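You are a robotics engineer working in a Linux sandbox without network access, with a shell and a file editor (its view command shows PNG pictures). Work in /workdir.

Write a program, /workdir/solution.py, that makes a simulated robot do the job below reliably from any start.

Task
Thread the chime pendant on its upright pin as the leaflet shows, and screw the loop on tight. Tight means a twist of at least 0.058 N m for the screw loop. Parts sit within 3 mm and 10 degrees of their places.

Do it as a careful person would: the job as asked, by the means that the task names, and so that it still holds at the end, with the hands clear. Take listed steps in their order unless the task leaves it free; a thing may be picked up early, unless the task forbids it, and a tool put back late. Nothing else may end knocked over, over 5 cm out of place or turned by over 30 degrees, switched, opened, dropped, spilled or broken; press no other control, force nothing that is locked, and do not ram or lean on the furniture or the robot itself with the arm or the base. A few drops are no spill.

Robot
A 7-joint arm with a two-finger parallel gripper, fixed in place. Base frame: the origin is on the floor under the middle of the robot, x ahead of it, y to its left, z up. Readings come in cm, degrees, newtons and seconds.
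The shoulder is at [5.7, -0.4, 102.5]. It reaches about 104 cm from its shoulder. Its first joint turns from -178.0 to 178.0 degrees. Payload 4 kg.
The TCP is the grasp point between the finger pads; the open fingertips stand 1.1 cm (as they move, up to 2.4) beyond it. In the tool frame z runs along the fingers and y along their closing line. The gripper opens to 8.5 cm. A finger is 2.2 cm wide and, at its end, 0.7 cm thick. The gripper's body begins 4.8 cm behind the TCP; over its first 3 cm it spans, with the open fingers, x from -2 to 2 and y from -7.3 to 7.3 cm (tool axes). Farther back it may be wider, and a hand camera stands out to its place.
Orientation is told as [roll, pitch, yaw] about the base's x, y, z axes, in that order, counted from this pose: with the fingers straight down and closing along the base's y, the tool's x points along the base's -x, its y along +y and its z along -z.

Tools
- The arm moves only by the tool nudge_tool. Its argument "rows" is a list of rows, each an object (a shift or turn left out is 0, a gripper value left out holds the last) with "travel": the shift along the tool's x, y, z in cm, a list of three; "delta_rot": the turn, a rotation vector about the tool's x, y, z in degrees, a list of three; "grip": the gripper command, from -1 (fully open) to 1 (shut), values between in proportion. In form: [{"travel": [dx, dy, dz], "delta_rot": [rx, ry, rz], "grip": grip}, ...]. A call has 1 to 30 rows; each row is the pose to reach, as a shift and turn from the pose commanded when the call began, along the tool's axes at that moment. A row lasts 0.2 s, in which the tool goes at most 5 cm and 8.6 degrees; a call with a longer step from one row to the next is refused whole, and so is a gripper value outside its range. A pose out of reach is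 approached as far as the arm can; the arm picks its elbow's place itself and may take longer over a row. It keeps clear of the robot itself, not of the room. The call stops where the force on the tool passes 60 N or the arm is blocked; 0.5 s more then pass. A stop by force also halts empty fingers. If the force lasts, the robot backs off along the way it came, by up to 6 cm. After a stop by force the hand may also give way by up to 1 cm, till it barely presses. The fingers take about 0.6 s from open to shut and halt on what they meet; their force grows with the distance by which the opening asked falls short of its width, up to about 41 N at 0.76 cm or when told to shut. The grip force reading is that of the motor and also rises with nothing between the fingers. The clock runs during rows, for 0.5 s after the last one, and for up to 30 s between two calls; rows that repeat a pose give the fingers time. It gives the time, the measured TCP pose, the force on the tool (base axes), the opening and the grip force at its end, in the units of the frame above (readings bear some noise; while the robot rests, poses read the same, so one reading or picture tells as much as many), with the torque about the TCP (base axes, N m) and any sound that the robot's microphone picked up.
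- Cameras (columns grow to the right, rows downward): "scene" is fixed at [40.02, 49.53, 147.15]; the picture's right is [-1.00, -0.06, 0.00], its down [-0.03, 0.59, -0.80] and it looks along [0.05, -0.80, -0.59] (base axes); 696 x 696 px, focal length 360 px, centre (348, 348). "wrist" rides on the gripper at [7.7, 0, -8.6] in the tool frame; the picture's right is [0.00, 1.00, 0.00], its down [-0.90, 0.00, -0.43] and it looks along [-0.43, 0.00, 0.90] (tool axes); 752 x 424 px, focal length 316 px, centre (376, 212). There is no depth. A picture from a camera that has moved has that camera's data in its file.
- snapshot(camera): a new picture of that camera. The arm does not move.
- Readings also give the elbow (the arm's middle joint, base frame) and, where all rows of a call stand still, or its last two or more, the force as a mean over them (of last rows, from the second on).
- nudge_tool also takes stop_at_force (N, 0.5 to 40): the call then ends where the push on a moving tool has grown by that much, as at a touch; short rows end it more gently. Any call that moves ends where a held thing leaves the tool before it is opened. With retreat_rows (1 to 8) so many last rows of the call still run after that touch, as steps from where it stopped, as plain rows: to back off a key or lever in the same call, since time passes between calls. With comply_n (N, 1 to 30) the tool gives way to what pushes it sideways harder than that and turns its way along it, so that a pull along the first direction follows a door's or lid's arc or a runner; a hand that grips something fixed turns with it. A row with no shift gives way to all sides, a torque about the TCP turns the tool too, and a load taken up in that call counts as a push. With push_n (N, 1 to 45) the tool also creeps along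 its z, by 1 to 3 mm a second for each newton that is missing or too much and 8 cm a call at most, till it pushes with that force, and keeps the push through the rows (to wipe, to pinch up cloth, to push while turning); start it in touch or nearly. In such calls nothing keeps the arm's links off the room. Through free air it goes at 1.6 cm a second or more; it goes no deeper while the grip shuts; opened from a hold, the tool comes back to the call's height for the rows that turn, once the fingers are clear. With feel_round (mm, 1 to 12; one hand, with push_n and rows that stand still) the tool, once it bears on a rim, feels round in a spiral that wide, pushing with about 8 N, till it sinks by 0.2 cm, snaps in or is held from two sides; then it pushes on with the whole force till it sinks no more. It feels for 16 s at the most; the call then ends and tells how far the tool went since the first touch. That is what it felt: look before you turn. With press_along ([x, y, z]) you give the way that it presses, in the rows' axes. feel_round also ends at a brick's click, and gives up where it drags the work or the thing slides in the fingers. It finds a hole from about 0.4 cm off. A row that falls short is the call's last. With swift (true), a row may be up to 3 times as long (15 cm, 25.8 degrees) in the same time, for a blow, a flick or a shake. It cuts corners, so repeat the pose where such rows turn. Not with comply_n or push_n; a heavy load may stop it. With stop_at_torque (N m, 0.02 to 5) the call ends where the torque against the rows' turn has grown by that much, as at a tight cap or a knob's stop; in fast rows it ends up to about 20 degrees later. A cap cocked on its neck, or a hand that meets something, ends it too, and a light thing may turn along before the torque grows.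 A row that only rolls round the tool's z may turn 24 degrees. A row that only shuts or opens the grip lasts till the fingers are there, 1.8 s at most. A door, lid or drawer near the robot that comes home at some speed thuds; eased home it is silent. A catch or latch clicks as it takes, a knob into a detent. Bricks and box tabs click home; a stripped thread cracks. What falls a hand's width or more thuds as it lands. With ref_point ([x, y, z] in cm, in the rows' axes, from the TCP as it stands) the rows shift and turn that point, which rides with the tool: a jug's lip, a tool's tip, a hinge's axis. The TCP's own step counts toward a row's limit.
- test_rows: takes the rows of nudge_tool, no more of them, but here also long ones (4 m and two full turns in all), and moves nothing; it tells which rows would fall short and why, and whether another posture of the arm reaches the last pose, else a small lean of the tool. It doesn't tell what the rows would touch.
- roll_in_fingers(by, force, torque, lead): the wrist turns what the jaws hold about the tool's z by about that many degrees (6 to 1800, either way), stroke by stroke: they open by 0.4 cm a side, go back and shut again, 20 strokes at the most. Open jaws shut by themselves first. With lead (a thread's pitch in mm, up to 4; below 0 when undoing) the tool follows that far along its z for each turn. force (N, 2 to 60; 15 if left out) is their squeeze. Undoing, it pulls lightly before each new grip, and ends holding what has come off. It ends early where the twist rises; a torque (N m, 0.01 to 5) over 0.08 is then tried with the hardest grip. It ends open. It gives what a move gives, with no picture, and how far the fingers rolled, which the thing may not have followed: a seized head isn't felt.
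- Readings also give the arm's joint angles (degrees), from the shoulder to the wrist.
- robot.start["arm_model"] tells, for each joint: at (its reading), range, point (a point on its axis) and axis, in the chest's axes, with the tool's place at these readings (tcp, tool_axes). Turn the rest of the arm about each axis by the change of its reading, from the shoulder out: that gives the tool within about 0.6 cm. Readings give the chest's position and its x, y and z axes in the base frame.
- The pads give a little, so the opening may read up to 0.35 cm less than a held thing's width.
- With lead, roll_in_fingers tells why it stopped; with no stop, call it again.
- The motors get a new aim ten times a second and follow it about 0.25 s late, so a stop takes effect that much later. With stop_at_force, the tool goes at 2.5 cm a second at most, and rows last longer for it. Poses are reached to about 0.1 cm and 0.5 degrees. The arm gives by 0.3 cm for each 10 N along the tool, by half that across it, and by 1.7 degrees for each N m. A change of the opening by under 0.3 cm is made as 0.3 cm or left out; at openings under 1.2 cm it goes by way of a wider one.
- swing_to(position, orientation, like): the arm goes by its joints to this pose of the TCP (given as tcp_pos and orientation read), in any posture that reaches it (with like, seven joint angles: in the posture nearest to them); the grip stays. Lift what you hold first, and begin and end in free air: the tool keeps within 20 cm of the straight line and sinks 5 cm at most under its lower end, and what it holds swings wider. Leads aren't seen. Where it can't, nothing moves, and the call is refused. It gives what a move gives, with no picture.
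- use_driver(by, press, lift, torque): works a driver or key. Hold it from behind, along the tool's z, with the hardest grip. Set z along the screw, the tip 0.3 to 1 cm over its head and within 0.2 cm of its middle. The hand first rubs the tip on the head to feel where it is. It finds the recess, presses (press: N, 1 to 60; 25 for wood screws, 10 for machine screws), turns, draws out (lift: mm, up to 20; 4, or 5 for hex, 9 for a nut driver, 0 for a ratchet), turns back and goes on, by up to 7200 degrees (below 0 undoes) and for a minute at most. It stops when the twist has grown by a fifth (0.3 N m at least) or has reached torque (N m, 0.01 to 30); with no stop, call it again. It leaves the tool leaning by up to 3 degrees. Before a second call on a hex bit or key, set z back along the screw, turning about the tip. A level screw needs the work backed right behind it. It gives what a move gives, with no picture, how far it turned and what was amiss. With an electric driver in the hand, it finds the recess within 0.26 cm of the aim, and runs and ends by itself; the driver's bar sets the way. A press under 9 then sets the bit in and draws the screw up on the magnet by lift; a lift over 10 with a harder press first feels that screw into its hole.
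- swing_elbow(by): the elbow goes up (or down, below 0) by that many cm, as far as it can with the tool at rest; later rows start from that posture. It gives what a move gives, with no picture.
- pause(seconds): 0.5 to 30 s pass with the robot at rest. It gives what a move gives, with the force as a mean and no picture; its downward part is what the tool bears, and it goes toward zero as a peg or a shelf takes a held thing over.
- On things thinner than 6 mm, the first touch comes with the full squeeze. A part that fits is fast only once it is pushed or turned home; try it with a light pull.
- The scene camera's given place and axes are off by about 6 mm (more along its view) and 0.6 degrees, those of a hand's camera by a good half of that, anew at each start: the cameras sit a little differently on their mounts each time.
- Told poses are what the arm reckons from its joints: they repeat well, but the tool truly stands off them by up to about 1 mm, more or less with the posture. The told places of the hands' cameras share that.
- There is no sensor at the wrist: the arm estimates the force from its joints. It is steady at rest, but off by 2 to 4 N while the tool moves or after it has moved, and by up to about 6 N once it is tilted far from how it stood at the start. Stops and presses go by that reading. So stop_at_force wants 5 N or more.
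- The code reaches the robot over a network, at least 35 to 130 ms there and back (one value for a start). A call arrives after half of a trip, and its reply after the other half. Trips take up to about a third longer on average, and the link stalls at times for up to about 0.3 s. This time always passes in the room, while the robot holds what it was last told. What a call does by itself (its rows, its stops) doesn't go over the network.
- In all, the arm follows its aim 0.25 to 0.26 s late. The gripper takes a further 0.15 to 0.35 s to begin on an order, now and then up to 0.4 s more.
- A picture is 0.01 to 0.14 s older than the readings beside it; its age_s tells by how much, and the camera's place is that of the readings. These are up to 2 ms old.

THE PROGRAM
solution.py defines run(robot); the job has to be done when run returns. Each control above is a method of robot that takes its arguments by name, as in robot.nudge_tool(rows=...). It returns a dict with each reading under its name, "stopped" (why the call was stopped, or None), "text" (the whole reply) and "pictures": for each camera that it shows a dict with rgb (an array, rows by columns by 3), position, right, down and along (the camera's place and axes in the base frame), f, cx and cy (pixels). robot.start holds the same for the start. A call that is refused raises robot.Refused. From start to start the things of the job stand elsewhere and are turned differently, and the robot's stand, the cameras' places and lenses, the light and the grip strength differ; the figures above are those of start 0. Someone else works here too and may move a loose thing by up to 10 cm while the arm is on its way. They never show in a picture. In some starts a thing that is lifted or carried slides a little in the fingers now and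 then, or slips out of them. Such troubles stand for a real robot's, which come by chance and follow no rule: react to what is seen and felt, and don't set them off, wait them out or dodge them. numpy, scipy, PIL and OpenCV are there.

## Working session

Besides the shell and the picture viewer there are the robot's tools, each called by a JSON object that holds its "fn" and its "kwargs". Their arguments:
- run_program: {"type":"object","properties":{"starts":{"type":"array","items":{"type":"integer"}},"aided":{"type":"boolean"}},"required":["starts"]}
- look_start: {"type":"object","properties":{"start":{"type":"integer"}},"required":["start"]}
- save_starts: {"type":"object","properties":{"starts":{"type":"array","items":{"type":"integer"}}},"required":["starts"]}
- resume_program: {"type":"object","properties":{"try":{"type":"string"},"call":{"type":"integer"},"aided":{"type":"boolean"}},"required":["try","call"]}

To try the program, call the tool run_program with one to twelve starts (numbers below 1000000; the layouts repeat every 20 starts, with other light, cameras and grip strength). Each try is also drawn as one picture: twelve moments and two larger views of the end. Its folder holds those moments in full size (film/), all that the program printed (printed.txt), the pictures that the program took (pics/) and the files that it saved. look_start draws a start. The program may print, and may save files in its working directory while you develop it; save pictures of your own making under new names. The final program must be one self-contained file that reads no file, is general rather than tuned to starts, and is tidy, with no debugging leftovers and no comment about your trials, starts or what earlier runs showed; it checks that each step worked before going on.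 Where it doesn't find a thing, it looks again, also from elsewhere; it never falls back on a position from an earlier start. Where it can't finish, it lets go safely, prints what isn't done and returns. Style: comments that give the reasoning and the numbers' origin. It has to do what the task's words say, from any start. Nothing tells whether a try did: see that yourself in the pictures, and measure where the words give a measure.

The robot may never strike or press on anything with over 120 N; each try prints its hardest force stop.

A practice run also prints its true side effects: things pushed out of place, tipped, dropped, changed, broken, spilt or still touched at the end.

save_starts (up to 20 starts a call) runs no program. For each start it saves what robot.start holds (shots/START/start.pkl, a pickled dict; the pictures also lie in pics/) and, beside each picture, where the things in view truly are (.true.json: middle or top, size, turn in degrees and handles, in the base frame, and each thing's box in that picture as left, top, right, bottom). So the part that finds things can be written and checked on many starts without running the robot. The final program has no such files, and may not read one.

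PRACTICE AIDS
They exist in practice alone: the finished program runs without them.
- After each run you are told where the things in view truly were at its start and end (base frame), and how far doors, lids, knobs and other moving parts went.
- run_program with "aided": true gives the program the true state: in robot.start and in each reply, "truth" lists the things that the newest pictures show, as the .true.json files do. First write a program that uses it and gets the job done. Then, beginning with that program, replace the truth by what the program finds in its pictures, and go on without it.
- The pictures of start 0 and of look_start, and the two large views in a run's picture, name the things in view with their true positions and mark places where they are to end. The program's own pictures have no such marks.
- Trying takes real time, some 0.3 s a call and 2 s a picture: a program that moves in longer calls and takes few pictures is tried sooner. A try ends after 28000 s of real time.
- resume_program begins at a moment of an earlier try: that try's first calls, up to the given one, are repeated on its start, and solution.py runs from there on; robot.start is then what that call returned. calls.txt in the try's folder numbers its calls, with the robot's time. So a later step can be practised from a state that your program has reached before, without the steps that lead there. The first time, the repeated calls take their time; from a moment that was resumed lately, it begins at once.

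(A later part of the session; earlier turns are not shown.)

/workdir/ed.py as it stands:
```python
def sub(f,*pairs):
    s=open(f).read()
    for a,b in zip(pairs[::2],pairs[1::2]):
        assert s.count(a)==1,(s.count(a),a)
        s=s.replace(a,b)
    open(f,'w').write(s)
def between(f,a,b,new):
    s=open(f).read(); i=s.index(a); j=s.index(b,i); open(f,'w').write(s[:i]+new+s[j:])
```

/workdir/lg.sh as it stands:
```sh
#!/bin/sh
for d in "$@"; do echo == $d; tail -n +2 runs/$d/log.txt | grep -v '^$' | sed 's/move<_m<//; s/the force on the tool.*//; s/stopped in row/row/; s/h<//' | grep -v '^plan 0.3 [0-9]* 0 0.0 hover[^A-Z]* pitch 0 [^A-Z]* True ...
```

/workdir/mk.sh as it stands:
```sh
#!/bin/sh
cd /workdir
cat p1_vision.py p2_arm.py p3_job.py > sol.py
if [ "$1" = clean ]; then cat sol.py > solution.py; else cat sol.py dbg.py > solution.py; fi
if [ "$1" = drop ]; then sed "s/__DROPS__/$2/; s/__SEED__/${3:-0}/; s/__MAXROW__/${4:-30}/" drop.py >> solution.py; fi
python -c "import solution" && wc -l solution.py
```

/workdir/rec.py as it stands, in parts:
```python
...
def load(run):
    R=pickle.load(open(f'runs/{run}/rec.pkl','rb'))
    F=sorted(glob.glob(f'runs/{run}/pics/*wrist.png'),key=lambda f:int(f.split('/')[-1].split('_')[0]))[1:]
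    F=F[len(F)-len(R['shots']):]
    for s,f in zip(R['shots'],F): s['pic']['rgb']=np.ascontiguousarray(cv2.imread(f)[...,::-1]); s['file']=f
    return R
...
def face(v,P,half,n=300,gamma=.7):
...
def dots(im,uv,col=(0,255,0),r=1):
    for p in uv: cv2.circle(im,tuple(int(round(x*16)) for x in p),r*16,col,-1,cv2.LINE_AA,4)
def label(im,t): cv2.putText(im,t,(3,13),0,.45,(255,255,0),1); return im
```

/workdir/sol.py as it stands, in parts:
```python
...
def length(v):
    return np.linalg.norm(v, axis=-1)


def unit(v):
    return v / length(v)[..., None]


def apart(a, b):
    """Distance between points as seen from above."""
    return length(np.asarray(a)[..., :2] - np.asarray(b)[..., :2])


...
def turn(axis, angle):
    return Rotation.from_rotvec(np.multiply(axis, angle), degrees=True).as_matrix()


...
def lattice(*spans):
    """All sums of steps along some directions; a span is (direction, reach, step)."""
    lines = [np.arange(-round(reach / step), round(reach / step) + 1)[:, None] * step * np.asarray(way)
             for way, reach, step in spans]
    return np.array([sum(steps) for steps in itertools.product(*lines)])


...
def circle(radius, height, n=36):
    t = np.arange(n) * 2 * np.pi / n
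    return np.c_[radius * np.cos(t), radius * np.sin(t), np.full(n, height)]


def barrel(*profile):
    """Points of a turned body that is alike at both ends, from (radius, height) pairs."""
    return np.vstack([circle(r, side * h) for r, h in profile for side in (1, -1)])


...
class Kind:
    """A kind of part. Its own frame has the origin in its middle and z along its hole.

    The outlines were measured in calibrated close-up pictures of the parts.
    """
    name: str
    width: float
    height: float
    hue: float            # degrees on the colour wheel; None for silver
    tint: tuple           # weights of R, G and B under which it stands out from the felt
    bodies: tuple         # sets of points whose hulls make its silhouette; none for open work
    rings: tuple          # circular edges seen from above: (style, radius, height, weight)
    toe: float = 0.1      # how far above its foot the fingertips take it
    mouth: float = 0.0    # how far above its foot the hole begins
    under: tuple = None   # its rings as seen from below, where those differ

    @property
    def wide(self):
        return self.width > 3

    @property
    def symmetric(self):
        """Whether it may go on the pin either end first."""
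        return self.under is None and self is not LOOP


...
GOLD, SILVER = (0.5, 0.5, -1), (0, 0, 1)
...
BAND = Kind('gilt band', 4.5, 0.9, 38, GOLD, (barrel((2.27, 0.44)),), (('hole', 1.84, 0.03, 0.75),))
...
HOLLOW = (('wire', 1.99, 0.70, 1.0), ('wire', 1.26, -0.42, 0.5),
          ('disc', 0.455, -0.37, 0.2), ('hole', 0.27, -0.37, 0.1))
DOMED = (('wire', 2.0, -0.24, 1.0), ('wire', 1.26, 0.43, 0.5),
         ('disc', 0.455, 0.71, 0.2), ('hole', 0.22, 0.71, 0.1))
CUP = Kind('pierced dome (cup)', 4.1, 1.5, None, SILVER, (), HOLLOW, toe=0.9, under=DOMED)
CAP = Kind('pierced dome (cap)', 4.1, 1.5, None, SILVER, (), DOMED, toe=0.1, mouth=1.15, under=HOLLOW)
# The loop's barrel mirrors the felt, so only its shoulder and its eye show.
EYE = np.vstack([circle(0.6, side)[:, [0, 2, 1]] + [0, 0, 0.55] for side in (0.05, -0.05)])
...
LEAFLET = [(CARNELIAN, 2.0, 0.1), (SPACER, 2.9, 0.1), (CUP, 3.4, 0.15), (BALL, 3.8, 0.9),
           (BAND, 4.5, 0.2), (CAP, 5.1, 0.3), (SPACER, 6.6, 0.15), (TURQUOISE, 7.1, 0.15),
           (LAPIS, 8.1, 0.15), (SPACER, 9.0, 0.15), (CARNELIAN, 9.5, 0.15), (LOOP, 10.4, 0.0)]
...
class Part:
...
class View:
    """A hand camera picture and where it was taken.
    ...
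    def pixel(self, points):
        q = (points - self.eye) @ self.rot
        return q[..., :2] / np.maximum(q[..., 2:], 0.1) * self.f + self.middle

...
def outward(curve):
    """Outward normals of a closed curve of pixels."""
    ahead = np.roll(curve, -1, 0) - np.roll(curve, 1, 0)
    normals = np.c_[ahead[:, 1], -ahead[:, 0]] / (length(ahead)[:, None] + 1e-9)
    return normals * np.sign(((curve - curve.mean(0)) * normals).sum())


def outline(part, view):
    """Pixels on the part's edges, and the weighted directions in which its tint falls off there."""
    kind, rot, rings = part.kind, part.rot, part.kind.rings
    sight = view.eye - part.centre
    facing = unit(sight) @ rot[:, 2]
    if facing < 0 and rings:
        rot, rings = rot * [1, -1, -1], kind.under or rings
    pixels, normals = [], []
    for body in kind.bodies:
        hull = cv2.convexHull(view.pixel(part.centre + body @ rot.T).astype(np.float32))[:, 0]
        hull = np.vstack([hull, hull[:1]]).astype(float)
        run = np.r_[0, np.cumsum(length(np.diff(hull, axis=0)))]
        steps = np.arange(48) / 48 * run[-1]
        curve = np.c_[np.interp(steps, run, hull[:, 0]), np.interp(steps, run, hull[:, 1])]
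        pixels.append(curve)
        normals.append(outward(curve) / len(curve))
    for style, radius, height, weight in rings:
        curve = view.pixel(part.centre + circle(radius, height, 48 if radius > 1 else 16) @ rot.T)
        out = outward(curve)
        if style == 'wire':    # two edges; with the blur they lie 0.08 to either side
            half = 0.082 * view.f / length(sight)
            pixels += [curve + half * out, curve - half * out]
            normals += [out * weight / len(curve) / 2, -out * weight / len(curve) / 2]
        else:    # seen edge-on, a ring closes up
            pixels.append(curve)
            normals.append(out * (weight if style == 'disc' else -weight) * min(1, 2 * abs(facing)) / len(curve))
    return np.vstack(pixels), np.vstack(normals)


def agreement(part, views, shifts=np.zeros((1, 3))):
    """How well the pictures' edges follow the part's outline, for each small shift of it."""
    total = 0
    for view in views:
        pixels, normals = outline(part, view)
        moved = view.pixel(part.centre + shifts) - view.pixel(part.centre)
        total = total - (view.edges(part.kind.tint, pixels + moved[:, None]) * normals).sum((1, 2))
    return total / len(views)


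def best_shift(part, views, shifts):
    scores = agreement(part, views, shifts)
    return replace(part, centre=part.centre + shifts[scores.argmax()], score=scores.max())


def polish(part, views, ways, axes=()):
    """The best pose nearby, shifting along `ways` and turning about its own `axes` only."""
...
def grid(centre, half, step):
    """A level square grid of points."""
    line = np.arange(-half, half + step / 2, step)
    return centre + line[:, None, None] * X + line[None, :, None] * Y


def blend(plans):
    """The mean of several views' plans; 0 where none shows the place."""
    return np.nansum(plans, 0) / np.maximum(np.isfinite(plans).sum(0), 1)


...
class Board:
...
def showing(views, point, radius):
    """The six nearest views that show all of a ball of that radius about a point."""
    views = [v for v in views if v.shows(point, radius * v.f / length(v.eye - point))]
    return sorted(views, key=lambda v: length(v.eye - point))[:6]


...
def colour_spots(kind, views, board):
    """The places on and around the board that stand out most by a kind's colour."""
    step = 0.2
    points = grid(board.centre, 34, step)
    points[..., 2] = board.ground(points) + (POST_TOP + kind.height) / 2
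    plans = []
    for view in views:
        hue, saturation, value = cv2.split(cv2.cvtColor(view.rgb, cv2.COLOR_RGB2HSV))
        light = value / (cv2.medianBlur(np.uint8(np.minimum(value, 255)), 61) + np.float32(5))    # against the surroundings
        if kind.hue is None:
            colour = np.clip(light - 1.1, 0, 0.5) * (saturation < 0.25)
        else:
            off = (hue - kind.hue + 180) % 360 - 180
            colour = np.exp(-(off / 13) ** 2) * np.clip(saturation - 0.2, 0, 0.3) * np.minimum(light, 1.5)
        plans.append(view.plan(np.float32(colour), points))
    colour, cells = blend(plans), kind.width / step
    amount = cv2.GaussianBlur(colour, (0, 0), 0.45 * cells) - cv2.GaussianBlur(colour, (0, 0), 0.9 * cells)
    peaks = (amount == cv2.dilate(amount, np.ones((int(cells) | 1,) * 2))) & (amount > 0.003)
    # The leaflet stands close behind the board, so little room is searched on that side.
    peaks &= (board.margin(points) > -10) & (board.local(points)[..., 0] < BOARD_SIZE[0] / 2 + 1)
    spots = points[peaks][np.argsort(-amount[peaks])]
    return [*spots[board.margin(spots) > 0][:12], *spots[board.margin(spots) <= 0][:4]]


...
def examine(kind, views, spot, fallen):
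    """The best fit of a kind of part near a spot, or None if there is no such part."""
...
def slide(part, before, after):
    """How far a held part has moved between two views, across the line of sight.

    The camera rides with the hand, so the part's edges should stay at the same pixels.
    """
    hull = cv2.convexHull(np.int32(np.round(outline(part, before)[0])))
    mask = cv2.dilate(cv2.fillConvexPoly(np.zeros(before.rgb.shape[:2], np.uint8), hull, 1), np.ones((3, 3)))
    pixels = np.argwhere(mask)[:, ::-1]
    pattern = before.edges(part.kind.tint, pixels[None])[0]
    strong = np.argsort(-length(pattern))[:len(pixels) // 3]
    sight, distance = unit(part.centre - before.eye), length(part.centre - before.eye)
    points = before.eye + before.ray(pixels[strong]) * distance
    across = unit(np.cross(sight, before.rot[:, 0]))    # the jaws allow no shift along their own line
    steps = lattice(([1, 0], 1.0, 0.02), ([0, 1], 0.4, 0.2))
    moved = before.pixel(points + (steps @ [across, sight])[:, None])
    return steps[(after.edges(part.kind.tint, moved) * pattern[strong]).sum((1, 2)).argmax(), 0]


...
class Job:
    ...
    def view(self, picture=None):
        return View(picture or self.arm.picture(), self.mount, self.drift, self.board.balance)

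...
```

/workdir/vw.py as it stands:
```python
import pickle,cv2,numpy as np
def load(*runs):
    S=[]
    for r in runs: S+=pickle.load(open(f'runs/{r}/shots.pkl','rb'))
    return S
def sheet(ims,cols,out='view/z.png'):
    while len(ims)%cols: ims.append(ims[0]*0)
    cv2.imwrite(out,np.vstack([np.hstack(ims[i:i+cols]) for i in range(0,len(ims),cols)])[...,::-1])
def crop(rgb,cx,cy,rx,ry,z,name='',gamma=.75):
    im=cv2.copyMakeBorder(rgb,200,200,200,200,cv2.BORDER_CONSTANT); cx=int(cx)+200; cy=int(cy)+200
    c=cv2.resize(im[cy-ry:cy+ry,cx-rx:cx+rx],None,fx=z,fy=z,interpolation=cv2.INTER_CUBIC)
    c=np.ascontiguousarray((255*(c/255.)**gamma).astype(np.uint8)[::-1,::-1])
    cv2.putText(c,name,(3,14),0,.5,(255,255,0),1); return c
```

{"fn": "run_program", "kwargs": {"starts": [42,43,16,17], "aided": true}}

```text
start 42: the program ran to its end; ended at 376 s after 253 calls; force stops 2, the hardest at 80 N; side effects: chime dome1 is still touched; chime pin is still touched; chime carnelian0 does not stay where it was left; chime band does not stay where it was left; chime dome0 does not stay where it was left; chime pin does not stay where it was left; picture: runs/025_start42/film.png
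truly, at the start (base frame, cm): carnelian bead middle [55.0, 8.0, 92.3], turned -90.0 degrees; pierced dome middle [64.5, 10.0, 92.6], turned -90.0 degrees; chime ball middle [55.0, 18.5, 92.6], turned -90.0 degrees; gilt band middle [64.5, 18.5, 92.3], turned -90.0 degrees; pierced dome middle [64.5, -10.0, 92.6], turned -90.0 degrees; fluted spacer middle [55.0, -13.2, 92.1], turned -90.0 degrees; turquoise bead middle [60.9, -18.5, 92.4], turned -90.0 degrees; lapis bead middle [55.0, 13.2, 92.3], turned -90.0 degrees; fluted spacer middle [55.0, -18.5, 92.1], turned -90.0 degrees; carnelian bead middle [66.7, -18.5, 92.3], turned -90.0 degrees; screw loop middle [54.3, 0.0, 93.0], turned -90.0 degrees; pendant pin middle [60.5, 0.0, 96.8], turned -90.0 degrees; bead board middle [60.5, 0.0, 91.4], turned -90.0 degrees
truly, at the end (base frame, cm): carnelian bead middle [63.3, 13.8, 93.6], turned 38.0 degrees; fluted spacer middle [63.2, 13.9, 94.3], turned 63.0 degrees; pierced dome middle [63.3, 14.2, 95.2], turned 56.0 degrees; chime ball middle [63.3, 14.4, 95.5], turned 36.0 degrees; gilt band middle [63.3, 14.5, 96.0], turned 59.0 degrees; pierced dome middle [63.3, 14.9, 96.9], turned 63.0 degrees; lapis bead middle [55.0, 13.2, 92.3], turned -90.0 degrees; pendant pin middle [63.3, 14.6, 96.6], turned -16.0 degrees; bead board middle [60.5, 0.0, 91.4], turned -90.0 degrees; pendant leaflet middle [79.5, 1.4, 102.0], turned -90.0 degrees; medium doming die middle [81.0, 27.0, 92.6], turned -90.0 degrees; blued steel bar middle [98.6, 10.8, 90.7], turned 89.0 degrees; medium ball punch middle [81.0, 46.6, 95.5], turned -90.0 degrees; swage block middle [103.2, 12.9, 92.6], turned 173.0 degrees; small ball punch middle [81.0, 51.8, 95.3], turned -90.0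 degrees; abrasive sheet middle [104.2, 29.3, 90.0], its own corners [[90.2, 40.8, 90.0], [90.2, 17.8, 90.1], [118.2, 17.8, 90.1], [118.2, 40.8, 90.0]], 100% lying open
Step 3, pierced dome (cup): it slipped out of the fingers.
Step 5, gilt band: it has to be set down for a better grip.
Step 6, pierced dome (cap): it has to be set down for a better grip.
Stopped: the hand ran into something. Not done: pierced dome (cap), fluted spacer, turquoise bead, lapis bead, fluted spacer, carnelian bead, screw loop

start 43: the program ran to its end; ended at 437 s after 294 calls; force stops 0; side effects: none; picture: runs/025_start43/film.png
truly, at the start (base frame, cm): carnelian bead middle [60.0, 13.0, 92.3], turned -90.0 degrees; fluted spacer middle [60.0, -3.0, 92.1], turned -90.0 degrees; pierced dome middle [69.5, 15.0, 92.6], turned -90.0 degrees; chime ball middle [60.0, 23.5, 92.6], turned -90.0 degrees; gilt band middle [69.5, 23.5, 92.3], turned -90.0 degrees; pierced dome middle [69.5, -5.0, 92.6], turned -90.0 degrees; fluted spacer middle [60.0, -8.2, 92.1], turned -90.0 degrees; turquoise bead middle [65.9, -13.5, 92.4], turned -90.0 degrees; fluted spacer middle [60.0, -13.5, 92.1], turned -90.0 degrees; carnelian bead middle [71.7, -13.5, 92.3], turned -90.0 degrees; screw loop middle [59.3, 5.0, 93.0], turned -90.0 degrees; pendant pin middle [65.5, 5.0, 96.8], turned -90.0 degrees; bead board middle [65.5, 5.0, 91.4], turned -90.0 degrees
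truly, at the end (base frame, cm): pierced dome middle [65.5, 5.1, 95.3], turned -29.0 degrees; gilt band middle [64.9, 20.9, 91.6], turned 19.0 degrees; pierced dome middle [69.5, -5.0, 92.6], turned -90.0 degrees; lapis bead middle [60.0, 18.2, 92.3], turned -90.0 degrees; screw loop middle [59.3, 5.0, 93.0], turned -90.0 degrees; bead board middle [65.5, 5.0, 91.4], turned -90.0 degrees; pendant leaflet middle [84.5, 5.8, 102.0], turned -90.0 degrees; medium doming die middle [86.0, 32.0, 92.6], turned -90.0 degrees; medium ball punch middle [86.0, 51.6, 95.5], turned -90.0 degrees
truly, parts that move: spark button slides from 0 (shut) to 5 (open) mm: -0 at the start, -0 to -0 on the way, -0 at the end
Step 5, gilt band: it slipped out of the fingers.
Step 5, gilt band: it moved in the fingers.
Step 5, gilt band: it has to be set down for a better grip.
Stopped: a gilt band was not found. Not done: gilt band, pierced dome (cap), fluted spacer, turquoise bead, lapis bead, fluted spacer, carnelian bead, screw loop

start 16: the program ran to its end; ended at 214 s after 135 calls; force stops 0; side effects: none; picture: runs/025_start16/film.png
truly, at the start (base frame, cm): carnelian bead middle [45.0, -2.0, 92.3], turned -90.0 degrees; fluted spacer middle [45.0, -18.0, 92.1], turned -90.0 degrees; pierced dome middle [54.5, 0.0, 92.6], turned -90.0 degrees; chime ball middle [45.0, 8.5, 92.6], turned -90.0 degrees; gilt band middle [54.5, 8.5, 92.3], turned -90.0 degrees; pierced dome middle [54.5, -20.0, 92.6], turned -90.0 degrees; fluted spacer middle [45.0, -23.2, 92.1], turned -90.0 degrees; turquoise bead middle [50.9, -28.5, 92.4], turned -90.0 degrees; lapis bead middle [45.0, 3.2, 92.3], turned -90.0 degrees; fluted spacer middle [45.0, -28.5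, 92.1], turned -90.0 degrees; carnelian bead middle [56.7, -28.5, 92.3], turned -90.0 degrees; screw loop middle [44.3, -10.0, 93.0], turned -90.0 degrees; pendant pin middle [50.5, -10.0, 96.8], turned -90.0 degrees; bead board middle [50.5, -10.0, 91.4], turned -90.0 degrees; pendant leaflet middle [69.5, -9.2, 102.0], turned -90.0 degrees; medium doming die middle [71.0, 17.0, 92.6], turned -90.0 degrees
truly, at the end (base frame, cm): fluted spacer middle [50.5, -10.0, 94.3], turned -6.0 degrees; pierced dome middle [54.1, 0.5, 92.7], turned -105.0 degrees; chime ball middle [45.0, 8.5, 92.6], turned -90.0 degrees; gilt band middle [54.5, 8.5, 92.3], turned -90.0 degrees; pierced dome middle [54.5, -20.0, 92.6], turned -90.0 degrees; fluted spacer middle [45.0, -23.2, 92.1], turned -90.0 degrees; turquoise bead middle [50.9, -28.5, 92.4], turned -90.0 degrees; lapis bead middle [45.0, 3.2, 92.3], turned -90.0 degrees; fluted spacer middle [45.0, -28.5, 92.1], turned -90.0 degrees; carnelian bead middle [56.7, -28.5, 92.3], turned -90.0 degrees; screw loop middle [44.3, -10.0, 93.0], turned -90.0 degrees; pendant pin middle [50.5, -10.0, 96.8], turned -90.0 degrees; bead board middle [50.5, -10.0, 91.4], turned -90.0 degrees; pendant leaflet middle [69.5, -9.2, 102.0], turned -90.0 degrees; binding wire spool middle [71.0, -32.5, 92.5], turned -90.0 degrees; parts dish middle [70.5, -43.0, 90.9], turned -90.0 degrees
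truly, parts that move: spark button slides from 0 (shut) to 5 (open) mm: -0 at the start, -0 to -0 on the way, -0 at the end
Step 3, pierced dome (cup): it slipped out of the fingers.
Stopped: a pierced dome (cup) was not found. Not done: pierced dome (cup), chime ball, gilt band, pierced dome (cap), fluted spacer, turquoise bead, lapis bead, fluted spacer, carnelian bead, screw loop

start 17: the program ran to its end; ended at 294 s after 207 calls; force stops 0; side effects: none; picture: runs/025_start17/film.png
truly, at the start (base frame, cm): carnelian bead middle [45.0, 3.0, 92.3], turned -90.0 degrees; fluted spacer middle [45.0, -13.0, 92.1], turned -90.0 degrees; pierced dome middle [54.5, 5.0, 92.6], turned -90.0 degrees; chime ball middle [45.0, 13.5, 92.6], turned -90.0 degrees; gilt band middle [54.5, 13.5, 92.3], turned -90.0 degrees; pierced dome middle [54.5, -15.0, 92.6], turned -90.0 degrees; fluted spacer middle [45.0, -18.2, 92.1], turned -90.0 degrees; turquoise bead middle [50.9, -23.5, 92.4], turned -90.0 degrees; lapis bead middle [45.0, 8.2, 92.3], turned -90.0 degrees; fluted spacer middle [45.0, -23.5, 92.1], turned -90.0 degrees; carnelian bead middle [56.7, -23.5, 92.3], turned -90.0 degrees; screw loop middle [44.3, -5.0, 93.0], turned -90.0 degrees; pendant pin middle [50.5, -5.0, 96.8], turned -90.0 degrees
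truly, at the end (base frame, cm): carnelian bead middle [50.5, -5.0, 93.6], turned -32.0 degrees; fluted spacer middle [50.5, -5.0, 94.3], turned -7.0 degrees; pierced dome middle [50.4, -5.0, 95.3], turned -33.0 degrees; chime ball middle [50.5, -5.0, 95.7], turned -41.0 degrees; gilt band middle [50.5, -5.0, 96.2], turned 24.0 degrees; pierced dome middle [50.4, -5.0, 97.0], turned -9.0 degrees; fluted spacer middle [45.0, -18.2, 92.1], turned -90.0 degrees; turquoise bead middle [50.9, -23.5, 92.4], turned -90.0 degrees; lapis bead middle [45.0, 8.2, 92.3], turned -90.0 degrees; fluted spacer middle [45.0, -23.5, 92.1], turned -90.0 degrees; carnelian bead middle [56.7, -23.5, 92.3], turned -90.0 degrees; screw loop middle [44.3, -5.0, 93.0], turned -90.0 degrees; pendant pin middle [50.5, -5.0, 96.8], turned -90.0 degrees; bead board middle [50.5, -5.0, 91.4], turned -90.0 degrees; pendant leaflet middle [69.5, -4.2, 102.0], turned -90.0 degrees; binding wire spool middle [71.0, -27.5, 92.5], turned -90.0 degrees
Step 5, gilt band: it moved in the fingers.
Stopped: practice ends. Not done: fluted spacer, turquoise bead, lapis bead, fluted spacer, carnelian bead, screw loop
```

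```bash
cd /workdir && ./lg.sh 025_start42 025_start43 025_start16 025_start17 | grep -v "short"
```

```text
== 025_start42
plan 0.3 20 0 0.0 hover d dome (cup) [-0.01 -0.06] 1.43 grip [ 0.03 -0.03  2.37] 1.07 4.06 17 slide 0.00 pitch 0 tip [-0.03 -0.06  0.  ] 1.21 slide 0.00   stop 91 feel<slide_down<_s<add<_a [60.48, 0.03, 102.67] [-0.7, -1.2, 0.5] 3.39 row 5:
MISHAP 91 it slipped out of the fingers
seat [-0.09  0.01  0.  ] 1 1.7 True
plan 0.3 20 0 0.0 hover gilt band [ 0.02 -0.03] 2.44 grip [0.06 0.03 1.85] 2.12 4.51 18 slide 0.00 pitch 0 tip [-0.02 -0.04  0.  ] 1.05 cup [-0.09  0.   -6.87] 1.68 slide 0.00 
SKEW [0.12 0.31 0.  ]
slide 0.00 seat [-0.05  0.21  0.  ] 1 0.85 True
seat [-0.04  0.19  0.  ] 2 0.44 True
seat [-0.06  0.21  0.  ] 1 0.83 True
seat [-0.08  0.2   0.  ] 6 0.61 False
askew? [-0.09  1.18 -0.27] 44 2.15
plan 0.3 88 12 0.75 hover gilt band [ 0.01 -0.01] 2.28 grip [0.72 0.01 2.29] 1.61 4.51 18 
MISHAP 155 it has to be set down for a better grip
found gilt band [60.99 12.21 91.62] 0 [0. 0. 1.] 2.49
seat [ 0.   -0.03  0.  ] 6 1.8 True
seat [-0.05 -0.03  0.  ] 6 1.74 True
seat [-0.07 -0.02  0.  ] 6 1.59 True
askew? [-0.04 -0.05  0.14] 6 1.65
plan 0.17 31 -12 -0.75 hover d dome (cap) [0.   0.01] 1.45 grip [-0.83 -0.18  2.06] 0.1 0.29 26 
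MISHAP 242 it has to be set down for a better grip
  stop 248 travel<approaccarry<put_down<recover<add<_a [63.39, 13.31, 99.99] [-1.7, -0.7, 4.1] 0.32 row 2: 
  stop 253 travel<approaccarry<put_down<recover [63.53, 13.45, 99.82] [-1.2, -2.0, 3.6] 0.29 row 2: 
== 025_start43
plan 0.3 20 0 0.0 hover gilt band [-0.01  0.  ] 2.46 grip [-0.    0.04  1.89] 2.28 4.52 17   stop 130 travel<lift<thread<add<_a [69.46, 23.68, 95.58] [-0.3, 0.0, -0.5] 4.24 row 5: the held thing left the tool; the commande
MISHAP 130 it slipped out of the fingers
found gilt band [69.44 23.73 92.49] 0 [0. 0. 1.] 2.4
plan 0.3 20 0 0.0 hover gilt band [-0.03  0.02] 2.45 grip [0.05 0.02 1.91] 2.29 4.52 16 slide -0.24 
MISHAP 161 it moved in the fingers
  stop 165 feel<put_down<recover<add<_a [65.27, 19.06, 94.03] [-0.6, -1.5, 3.5] 4.52 row 9: 
  stop 167 feel<put_down<recover<add<_a [65.25, 19.07, 94.02] [-1.2, -0.8, 2.3] 4.52 row 5: 
found gilt band [65.28 19.03 91.79] 0 [0. 0. 1.] 2.53
plan 0.3 20 0 0.0 hover gilt band [0.01 0.01] 2.56 grip [ 0.05 -0.    1.87] 2.42 4.52 17 slide 0.00 pitch 0 tip [0.03 0.01 0.  ] 1.12 cup [ 0.05  0.04 -6.87] 1.66 slide 0.00 
SKEW [ 0.12 -0.31  0.  ]
slide 0.00 seat [ 0.15 -0.2   0.  ] 6 0.27 True
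seat [ 0.21 -0.15  0.  ] 3 0.17 False
seat [-0.06  0.17  0.  ] 1 0.04 False
seat [-0.1  0.1  0. ] 2 0.3 False
askew? [ 0.65 -0.97 -0.34] 45 2.45
plan 0.3 116 -12 -0.0 hover gilt band [ 0.03 -0.  ] 2.69 grip [ 0.04 -0.    2.11] 2.32 4.52 17 
MISHAP 223 it has to be set down for a better grip
== 025_start16
plan 0.3 20 0 0.0 hover d dome (cup) [-0.04 -0.02] 1.39 grip [-0.03 -0.    2.41] 1.25 4.08 18   stop 81 travel<rise<withdraw<lift<thread<add<_a [54.41, -0.05, 97.8] [0.2, -1.1, -0.9] 3.51 row 3: the held thing left the tool; the commande
MISHAP 81 it slipped out of the fingers
== 025_start17
plan 0.3 20 0 0.0 hover gilt band [-0.02 -0.01] 2.25 grip [-0.03  0.02  1.85] 1.91 4.52 18 slide 0.00 pitch 0 tip [ 0.01 -0.01  0.  ] 1.17 cup [-0.06  0.04 -6.83] 1.44 slide 0.00 
SKEW [-0.03  0.33  0.  ]
slide -0.20 
MISHAP 141 it moved in the fingers
found gilt band [50.33  9.01 91.62] 0 [0. 0. 1.] 2.37
```

```bash
cd /workdir && cat > u9.py <<'E'
import sys,glob,time
from sol import *
from rec import *
ims=[]
R=load('025_start42'); b=Board(*R['board'])
S=[s for s in R['shots'] if s['step']==5 and 'seated' in s['name']][:4]
for s in S:
    T=[t for t in s['truth'] if 'dome' in t['name'] or 'band' in t['name']]
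    print([(t['name'],t['centre'],t['tilt']) for t in T])
    v=View(s['pic'],R['mount'],R['drift'],b.balance)
    im,to=face(v,b.centre+5.5*Z,3,n=260,gamma=.9); ims.append(label(im,f"{s['call']}"))
for run,name,P,kind in (('025_start43','band',[64.9,20.9,91.6],BAND),('025_start16','dome',[54.1,0.5,92.7],CUP)):
    R=load(run); b=Board(*R['board'])
    S=[s for s in R['shots'] if 'search' in s['name']]
    S=S[-24:]
    print([s['call'] for s in S])
    views=[View(s['pic'],R['mount'],R['drift'],b.balance) for s in S]
    for s,v in list(zip(S,views))[:4]:
        T=[t for t in s['truth'] if name in t['name']]
        print([(t['name'],t['centre'],t['tilt']) for t in T])
        im,to=face(v,np.array(P),4,n=260,gamma=.9); ims.append(label(im,f"{s['call']}"))
    for V in (views[:4],views[4:14],views[14:]):
        sp=colour_spots(kind,V,b)
        sp=[p for p in sp if apart(p,P)<3]
        print(sp)
        for p in sp+[np.array(P)]:
            e=examine(kind,V,p,True); print('  ',e and (e.centre,round(e.tilt),e.score))
sheet(ims,4)
E
python u9.py
```

```text
[('pierced dome', [60.4, 0.0, 95.3], 180), ('gilt band', [60.4, -0.1, 96.2], 0), ('pierced dome', [60.5, 0.0, 97.2], 7)]
[('pierced dome', [60.4, 0.0, 95.3], 180), ('gilt band', [60.4, -0.1, 96.2], 0), ('pierced dome', [60.5, 0.0, 97.2], 7)]
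[('pierced dome', [60.4, 0.0, 95.3], 180), ('gilt band', [60.4, -0.1, 96.2], 0), ('pierced dome', [60.5, 0.0, 97.2], 7)]
[('pierced dome', [60.4, 0.0, 95.3], 180), ('gilt band', [60.4, -0.1, 96.2], 0), ('pierced dome', [60.5, 0.0, 97.2], 7)]
[247, 249, 251, 253, 255, 257, 259, 261, 263, 265, 267, 269, 271, 273, 275, 277, 279, 281, 283, 285, 287, 289, 291, 293]
[('gilt band', [64.9, 20.9, 91.6], 0)]
[('gilt band', [64.9, 20.9, 91.6], 0)]
[('gilt band', [64.9, 20.9, 91.6], 0)]
[('gilt band', [64.9, 20.9, 91.6], 0)]
[array([65.69, 22.22, 92.14])]
   None
   (array([64.86, 21.04, 91.83]), 2, np.float64(2.517122627849486))
[array([66.89, 22.62, 92.14])]
   None
   (array([64.9 , 21.08, 91.73]), 1, np.float64(2.4913667742821506))
[array([66.89, 22.62, 92.14])]
   None
   (array([64.89, 21.05, 91.79]), 0, np.float64(2.460854245813339))
[89, 91, 93, 95, 97, 99, 101, 103, 105, 107, 109, 111, 113, 115, 117, 119, 121, 123, 125, 127, 129, 131, 133, 135]
[('pierced dome', [54.1, 0.5, 92.7], 127), ('pierced dome', [54.5, -20.0, 92.6], 0)]
[('pierced dome', [54.1, 0.5, 92.7], 127), ('pierced dome', [54.5, -20.0, 92.6], 0)]
[('pierced dome', [54.1, 0.5, 92.7], 127), ('pierced dome', [54.5, -20.0, 92.6], 0)]
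[('pierced dome', [54.1, 0.5, 92.7], 127), ('pierced dome', [54.5, -20.0, 92.6], 0)]
[array([54.37,  0.79, 92.34])]
   None
   None
[array([54.77,  0.99, 92.34])]
   None
   None
[array([54.77,  0.79, 92.34])]
   None
   None
```

View /workdir/view/z.png

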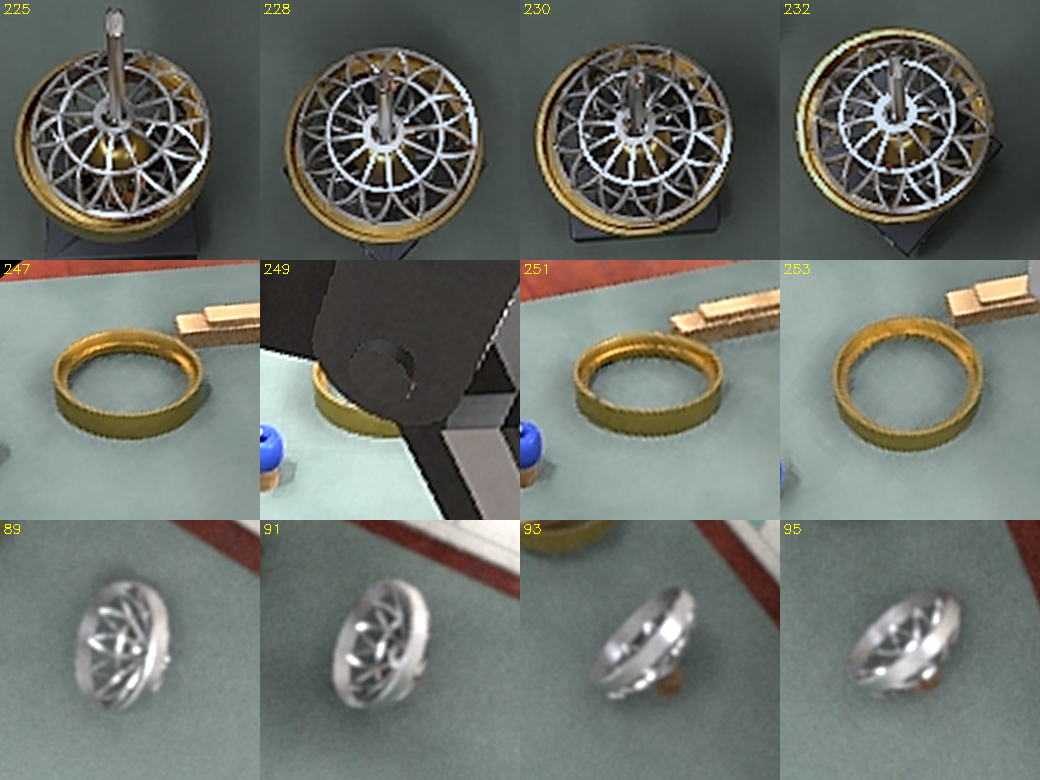

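```bash
cd /workdir && cat > u9.py <<'E'
import sys,glob,time
import sol
from sol import *
from rec import *
ims=[]
R=load('025_start16'); b=Board(*R['board']); kind=CUP; P=np.array([54.1,0.5,92.7])
S=[s for s in R['shots'] if 'search' in s['name']][-24:]
views=[View(s['pic'],R['mount'],R['drift'],b.balance) for s in S]
sol.CLEAR=0
hc=sol.has_colour; sol.has_colour=lambda p,v:True
for V in (views[:4],views[4:14],views[14:]):
    e=examine(kind,V,P,True); W=showing(V,P,2); print(e.centre,round(e.tilt),e.rot[:,2],e.score,hc(e,W),[round(agreement(e,[v])[0],2) for v in W])
    best=max((polish(best_shift(Part(kind,P,turn(Z,w)@turn(Y,53)),W,lattice((X,.2,.1),(Y,.2,.1),(Z,.3,.1))),W,(X,Y,Z),(X,Y)) for w in range(0,360,15)),key=lambda p:p.score)
    print('   ',best.centre,round(best.tilt),best.rot[:,2],best.score,[round(agreement(best,[v])[0],2) for v in W])
    for v in W[:4]:
        im,to=face(v,P,3,n=260,gamma=.9); dots(im,to(outline(best,v)[0])); ims.append(im)
sheet(ims,4)
E
python u9.py
```

```text
[54.18  0.46 92.69] 53 [-0.44  0.66  0.61] 0.4765416695462532 True [np.float64(0.51), np.float64(0.8), np.float64(0.34), np.float64(0.26)]
    [54.17  0.46 92.72] 53 [-0.44  0.66  0.61] 0.47396936639955406 [np.float64(0.5), np.float64(0.78), np.float64(0.33), np.float64(0.28)]
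[54.12  0.45 92.75] 52 [-0.42  0.67  0.61] 0.5501896499816011 True [np.float64(0.57), np.float64(0.69), np.float64(0.94), np.float64(0.31), np.float64(0.57), np.float64(0.22)]
    [54.12  0.46 92.75] 52 [-0.42  0.67  0.61] 0.5514828818366979 [np.float64(0.57), np.float64(0.7), np.float64(0.96), np.float64(0.29), np.float64(0.56), np.float64(0.23)]
[54.11  0.44 92.78] 52 [-0.41  0.67  0.62] 0.3171176796087501 True [np.float64(0.26), np.float64(0.29), np.float64(0.52), np.float64(0.24), np.float64(0.42), np.float64(0.17)]
    [54.11  0.44 92.8 ] 52 [-0.41  0.67  0.62] 0.3176792791975634 [np.float64(0.26), np.float64(0.29), np.float64(0.52), np.float64(0.23), np.float64(0.43), np.float64(0.18)]
```

View /workdir/view/z.png

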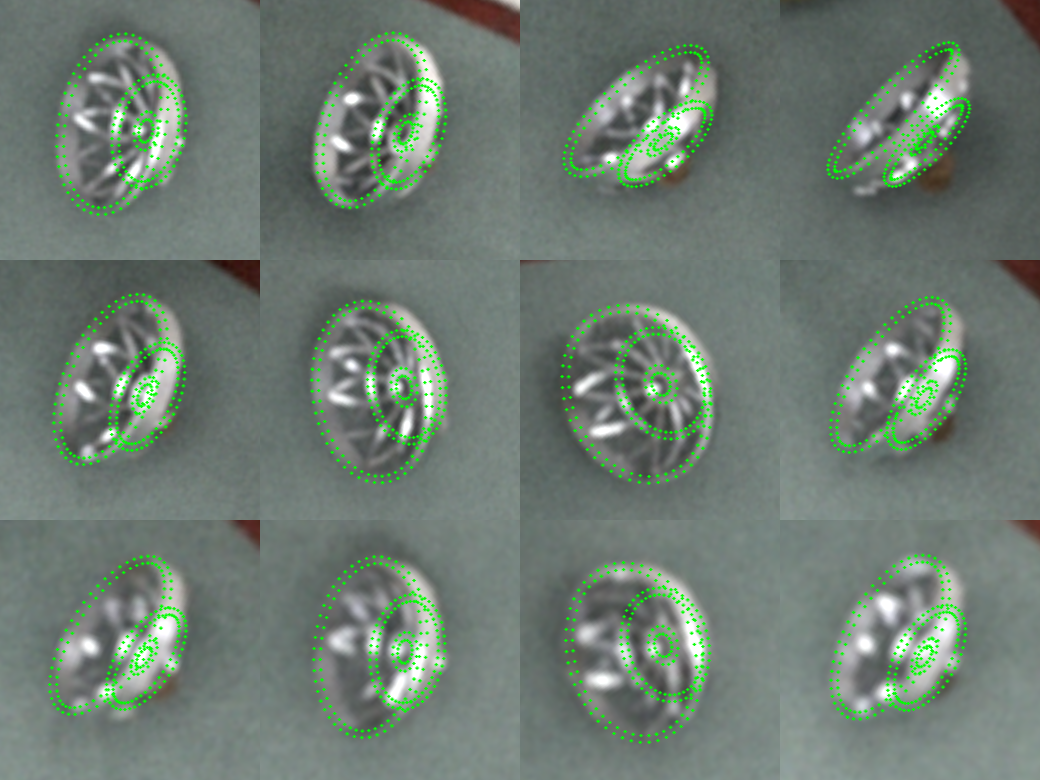

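```bash
cd /workdir && python - <<'E'
from ed import *
between('p1_vision.py',"def outline(part, view):","def agreement(",
'''def hull(pixels):
    """Evenly spaced pixels on the convex hull of some others."""
    corners = cv2.convexHull(pixels.astype(np.float32))[:, 0]
    corners = np.vstack([corners, corners[:1]]).astype(float)
    run = np.r_[0, np.cumsum(length(np.diff(corners, axis=0)))]
    steps = np.arange(48) / 48 * run[-1]
    return np.c_[np.interp(steps, run, corners[:, 0]), np.interp(steps, run, corners[:, 1])]


def outline(part, view):
    """Pixels on the part's edges, and the weighted directions in which its tint falls off there."""
    kind, rot, rings = part.kind, part.rot, part.kind.rings
    sight = view.eye - part.centre
    facing = unit(sight) @ rot[:, 2]
    if facing < 0 and rings:
        rot, rings = rot * [1, -1, -1], kind.under or rings
    # Open work has a silhouette only in a slanting view, in which its rim shows as a wall.
    solid = np.clip((0.8 - abs(facing)) / 0.3, 0.001, 1) if kind.under else 1
    pixels, normals = [], []
    for body in kind.bodies:
        curve = hull(view.pixel(part.centre + body @ (part.rot if kind.under else rot).T))
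        pixels.append(curve)
        normals.append(outward(curve) * solid / len(curve))
    for style, radius, height, weight in rings:
        curve = view.pixel(part.centre + circle(radius, height, 48 if radius > 1 else 16) @ rot.T)
        out = outward(curve)
        if style == 'wire':    # two edges; with the blur they lie 0.08 to either side
            half = 0.082 * view.f / length(sight)
            pixels += [curve + half * out, curve - half * out]
            normals += [out * weight / len(curve) / 2, -out * weight / len(curve) / 2]
        else:    # seen edge-on, a ring closes up
            pixels.append(curve)
            normals.append(out * (weight if style == 'disc' else -weight) * min(1, 2 * abs(facing)) / len(curve))
    return np.vstack(pixels), np.vstack(normals)


''')
sub('p1_vision.py',
"""CUP = Kind('pierced dome (cup)', 4.1, 1.5, None, SILVER, (), HOLLOW, toe=0.9, under=DOMED)
CAP = Kind('pierced dome (cap)', 4.1, 1.5, None, SILVER, (), DOMED, toe=0.1, mouth=1.15, under=HOLLOW)
""",
"""RIM = barrel((2.05, 0.25))
CUP = Kind('pierced dome (cup)', 4.1, 1.5, None, SILVER, (RIM + 0.5 * Z,), HOLLOW, toe=0.9, under=DOMED)
CAP = Kind('pierced dome (cap)', 4.1, 1.5, None, SILVER, (RIM - 0.5 * Z,), DOMED, mouth=1.15, under=HOLLOW)
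""",
"its silhouette; none for open work","its silhouette",
"""    hull = cv2.convexHull(np.int32(np.round(outline(part, before)[0])))
    mask = cv2.dilate(cv2.fillConvexPoly(np.zeros(before.rgb.shape[:2], np.uint8), hull, 1), np.ones((3, 3)))
""",
"""    border = cv2.convexHull(np.int32(np.round(outline(part, before)[0])))
    mask = cv2.dilate(cv2.fillConvexPoly(np.zeros(before.rgb.shape[:2], np.uint8), border, 1), np.ones((3, 3)))
""",
"""    colour, cells = blend(plans), kind.width / step
""",
"""    colour, cells = blend(plans), kind.width / step
    if kind is BAND:    # its colour peaks in its middle when summed around a circle; that of its wooden bar doesn't
        ring = np.abs(length(grid(0 * Z, 2.4, step)) - 2.05) < 0.3
        colour, cells = cv2.filter2D(colour, -1, ring / ring.sum()), cells / 4
""")
E
./mk.sh; cat > u12.py <<'E'
# every recorded search for a wide part: spots and fits against the truth
import sys,glob,time,itertools
import sol
from sol import *
from rec import *
from multiprocessing import Pool
def one(run):
    out=[]
    try: R=load(run); b=Board(*R['board'])
    except Exception as e: return out
    S=[s for s in R['shots'] if 'search' in s['name'] and s['step'] in (2,4,5) and s['truth']]
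    groups=[]
    for s in S:
        if groups and s['call']-groups[-1][-1]['call']<=3: groups[-1].append(s)
        else: groups.append([s])
    for g in groups:
        g=g[:4]; kind=LEAFLET[g[0]['step']][0]
        V=[View(s['pic'],R['mount'],R['drift'],b.balance) for s in g]
        T={tuple(t['centre']):t['tilt'] for s in g for t in s['truth'] if kind.name[:6] in t['name'] and apart(t['centre'],b.centre)>1}
        sp=colour_spots(kind,V,b)
        F=[examine(kind,V,p,True) for p in sp]
        txt=[]
        for c,tilt in T.items():
            if len(showing(V,np.array(c),2))<2: continue
            i=int(np.argmin([apart(p,c) for p in sp])); e=F[i]
            txt.append(f"true t{tilt} spot#{i} {apart(sp[i],c):.1f} -> "+(f"{length(e.centre-c):.2f} t{e.tilt:.0f} s{e.score:.2f}" if e else 'NONE'))
        false=[round(e.score,2) for e in F if e and all(apart(e.centre,c)>1 for c in T) and apart(e.centre,b.centre)>3]
        out.append(f"{run} {g[0]['call']} {kind.name[-5:]} n{len(sp)} {txt} false {[float(f) for f in false]}")
    return out
runs=[r[5:] for r in sorted(glob.glob('runs/0*_*'))]
with Pool(6) as p:
    for o in p.imap(one,runs):
        for l in o: print(l)
E
nproc; OMP_NUM_THREADS=1 timeout 550 python u12.py
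```

```text
1321 solution.py
2
016_start3 103 (cup) n1 ['true t180 spot#0 0.2 -> 0.09 t0 s1.50'] false []
018_start12 119  band n11 ['true t0 spot#0 0.1 -> 0.09 t1 s2.32'] false []
020_start15 324 (cup) n6 ['true t180 spot#1 0.4 -> 0.07 t0 s1.49', 'true t0 spot#0 0.1 -> 0.07 t180 s1.67'] false []
020_start15 362 (cup) n6 ['true t180 spot#0 0.5 -> 0.08 t0 s1.49'] false [1.0]
021_start16 150 (cup) n5 ['true t180 spot#0 0.7 -> 0.13 t0 s1.24'] false [0.91]
021_start16 244  band n12 ['true t0 spot#0 0.2 -> 0.12 t2 s2.10'] false []
021_start16 270  band n12 ['true t0 spot#0 0.1 -> 0.08 t1 s2.34'] false [0.88]
021_start16 316 (cap) n8 ['true t0 spot#0 0.6 -> 0.05 t1 s1.31'] false []
022_start12 99 (cup) n4 ['true t0 spot#0 0.7 -> 0.13 t180 s1.64'] false []
022_start12 130 (cup) n4 ['true t0 spot#0 0.9 -> 0.09 t179 s1.38'] false []
022_start12 160 (cup) n4 ['true t180 spot#0 0.2 -> 0.06 t0 s1.47'] false []
022_start30 146  band n11 ['true t0 spot#0 0.1 -> 0.15 t0 s2.45'] false [0.72, 0.89]
023_start42 179 (cap) n5 [] false []
024_start16 96 (cup) n6 ['true t180 spot#0 0.4 -> 0.07 t0 s1.18'] false [0.98]
024_start16 114 (cup) n5 ['true t180 spot#0 0.3 -> 0.09 t0 s1.64'] false []
024_start17 177  band n10 ['true t0 spot#0 0.1 -> 0.06 t1 s2.37'] false []
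024_start42 226  band n12 [] false []
025_start16 89 (cup) n5 ['true t127 spot#0 0.4 -> 0.07 t53 s1.16'] false []
025_start17 154  band n9 ['true t0 spot#0 0.0 -> 0.07 t0 s2.37'] false []
025_start42 171  band n8 ['true t0 spot#0 0.2 -> 0.10 t0 s2.50'] false []
025_start43 140  band n6 ['true t0 spot#0 0.4 -> 0.23 t1 s2.40'] false []
025_start43 177  band n9 ['true t0 spot#0 0.1 -> 0.22 t1 s2.54'] false []
025_start43 239  band n8 ['true t0 spot#0 0.1 -> 0.23 t1 s2.53'] false []
```

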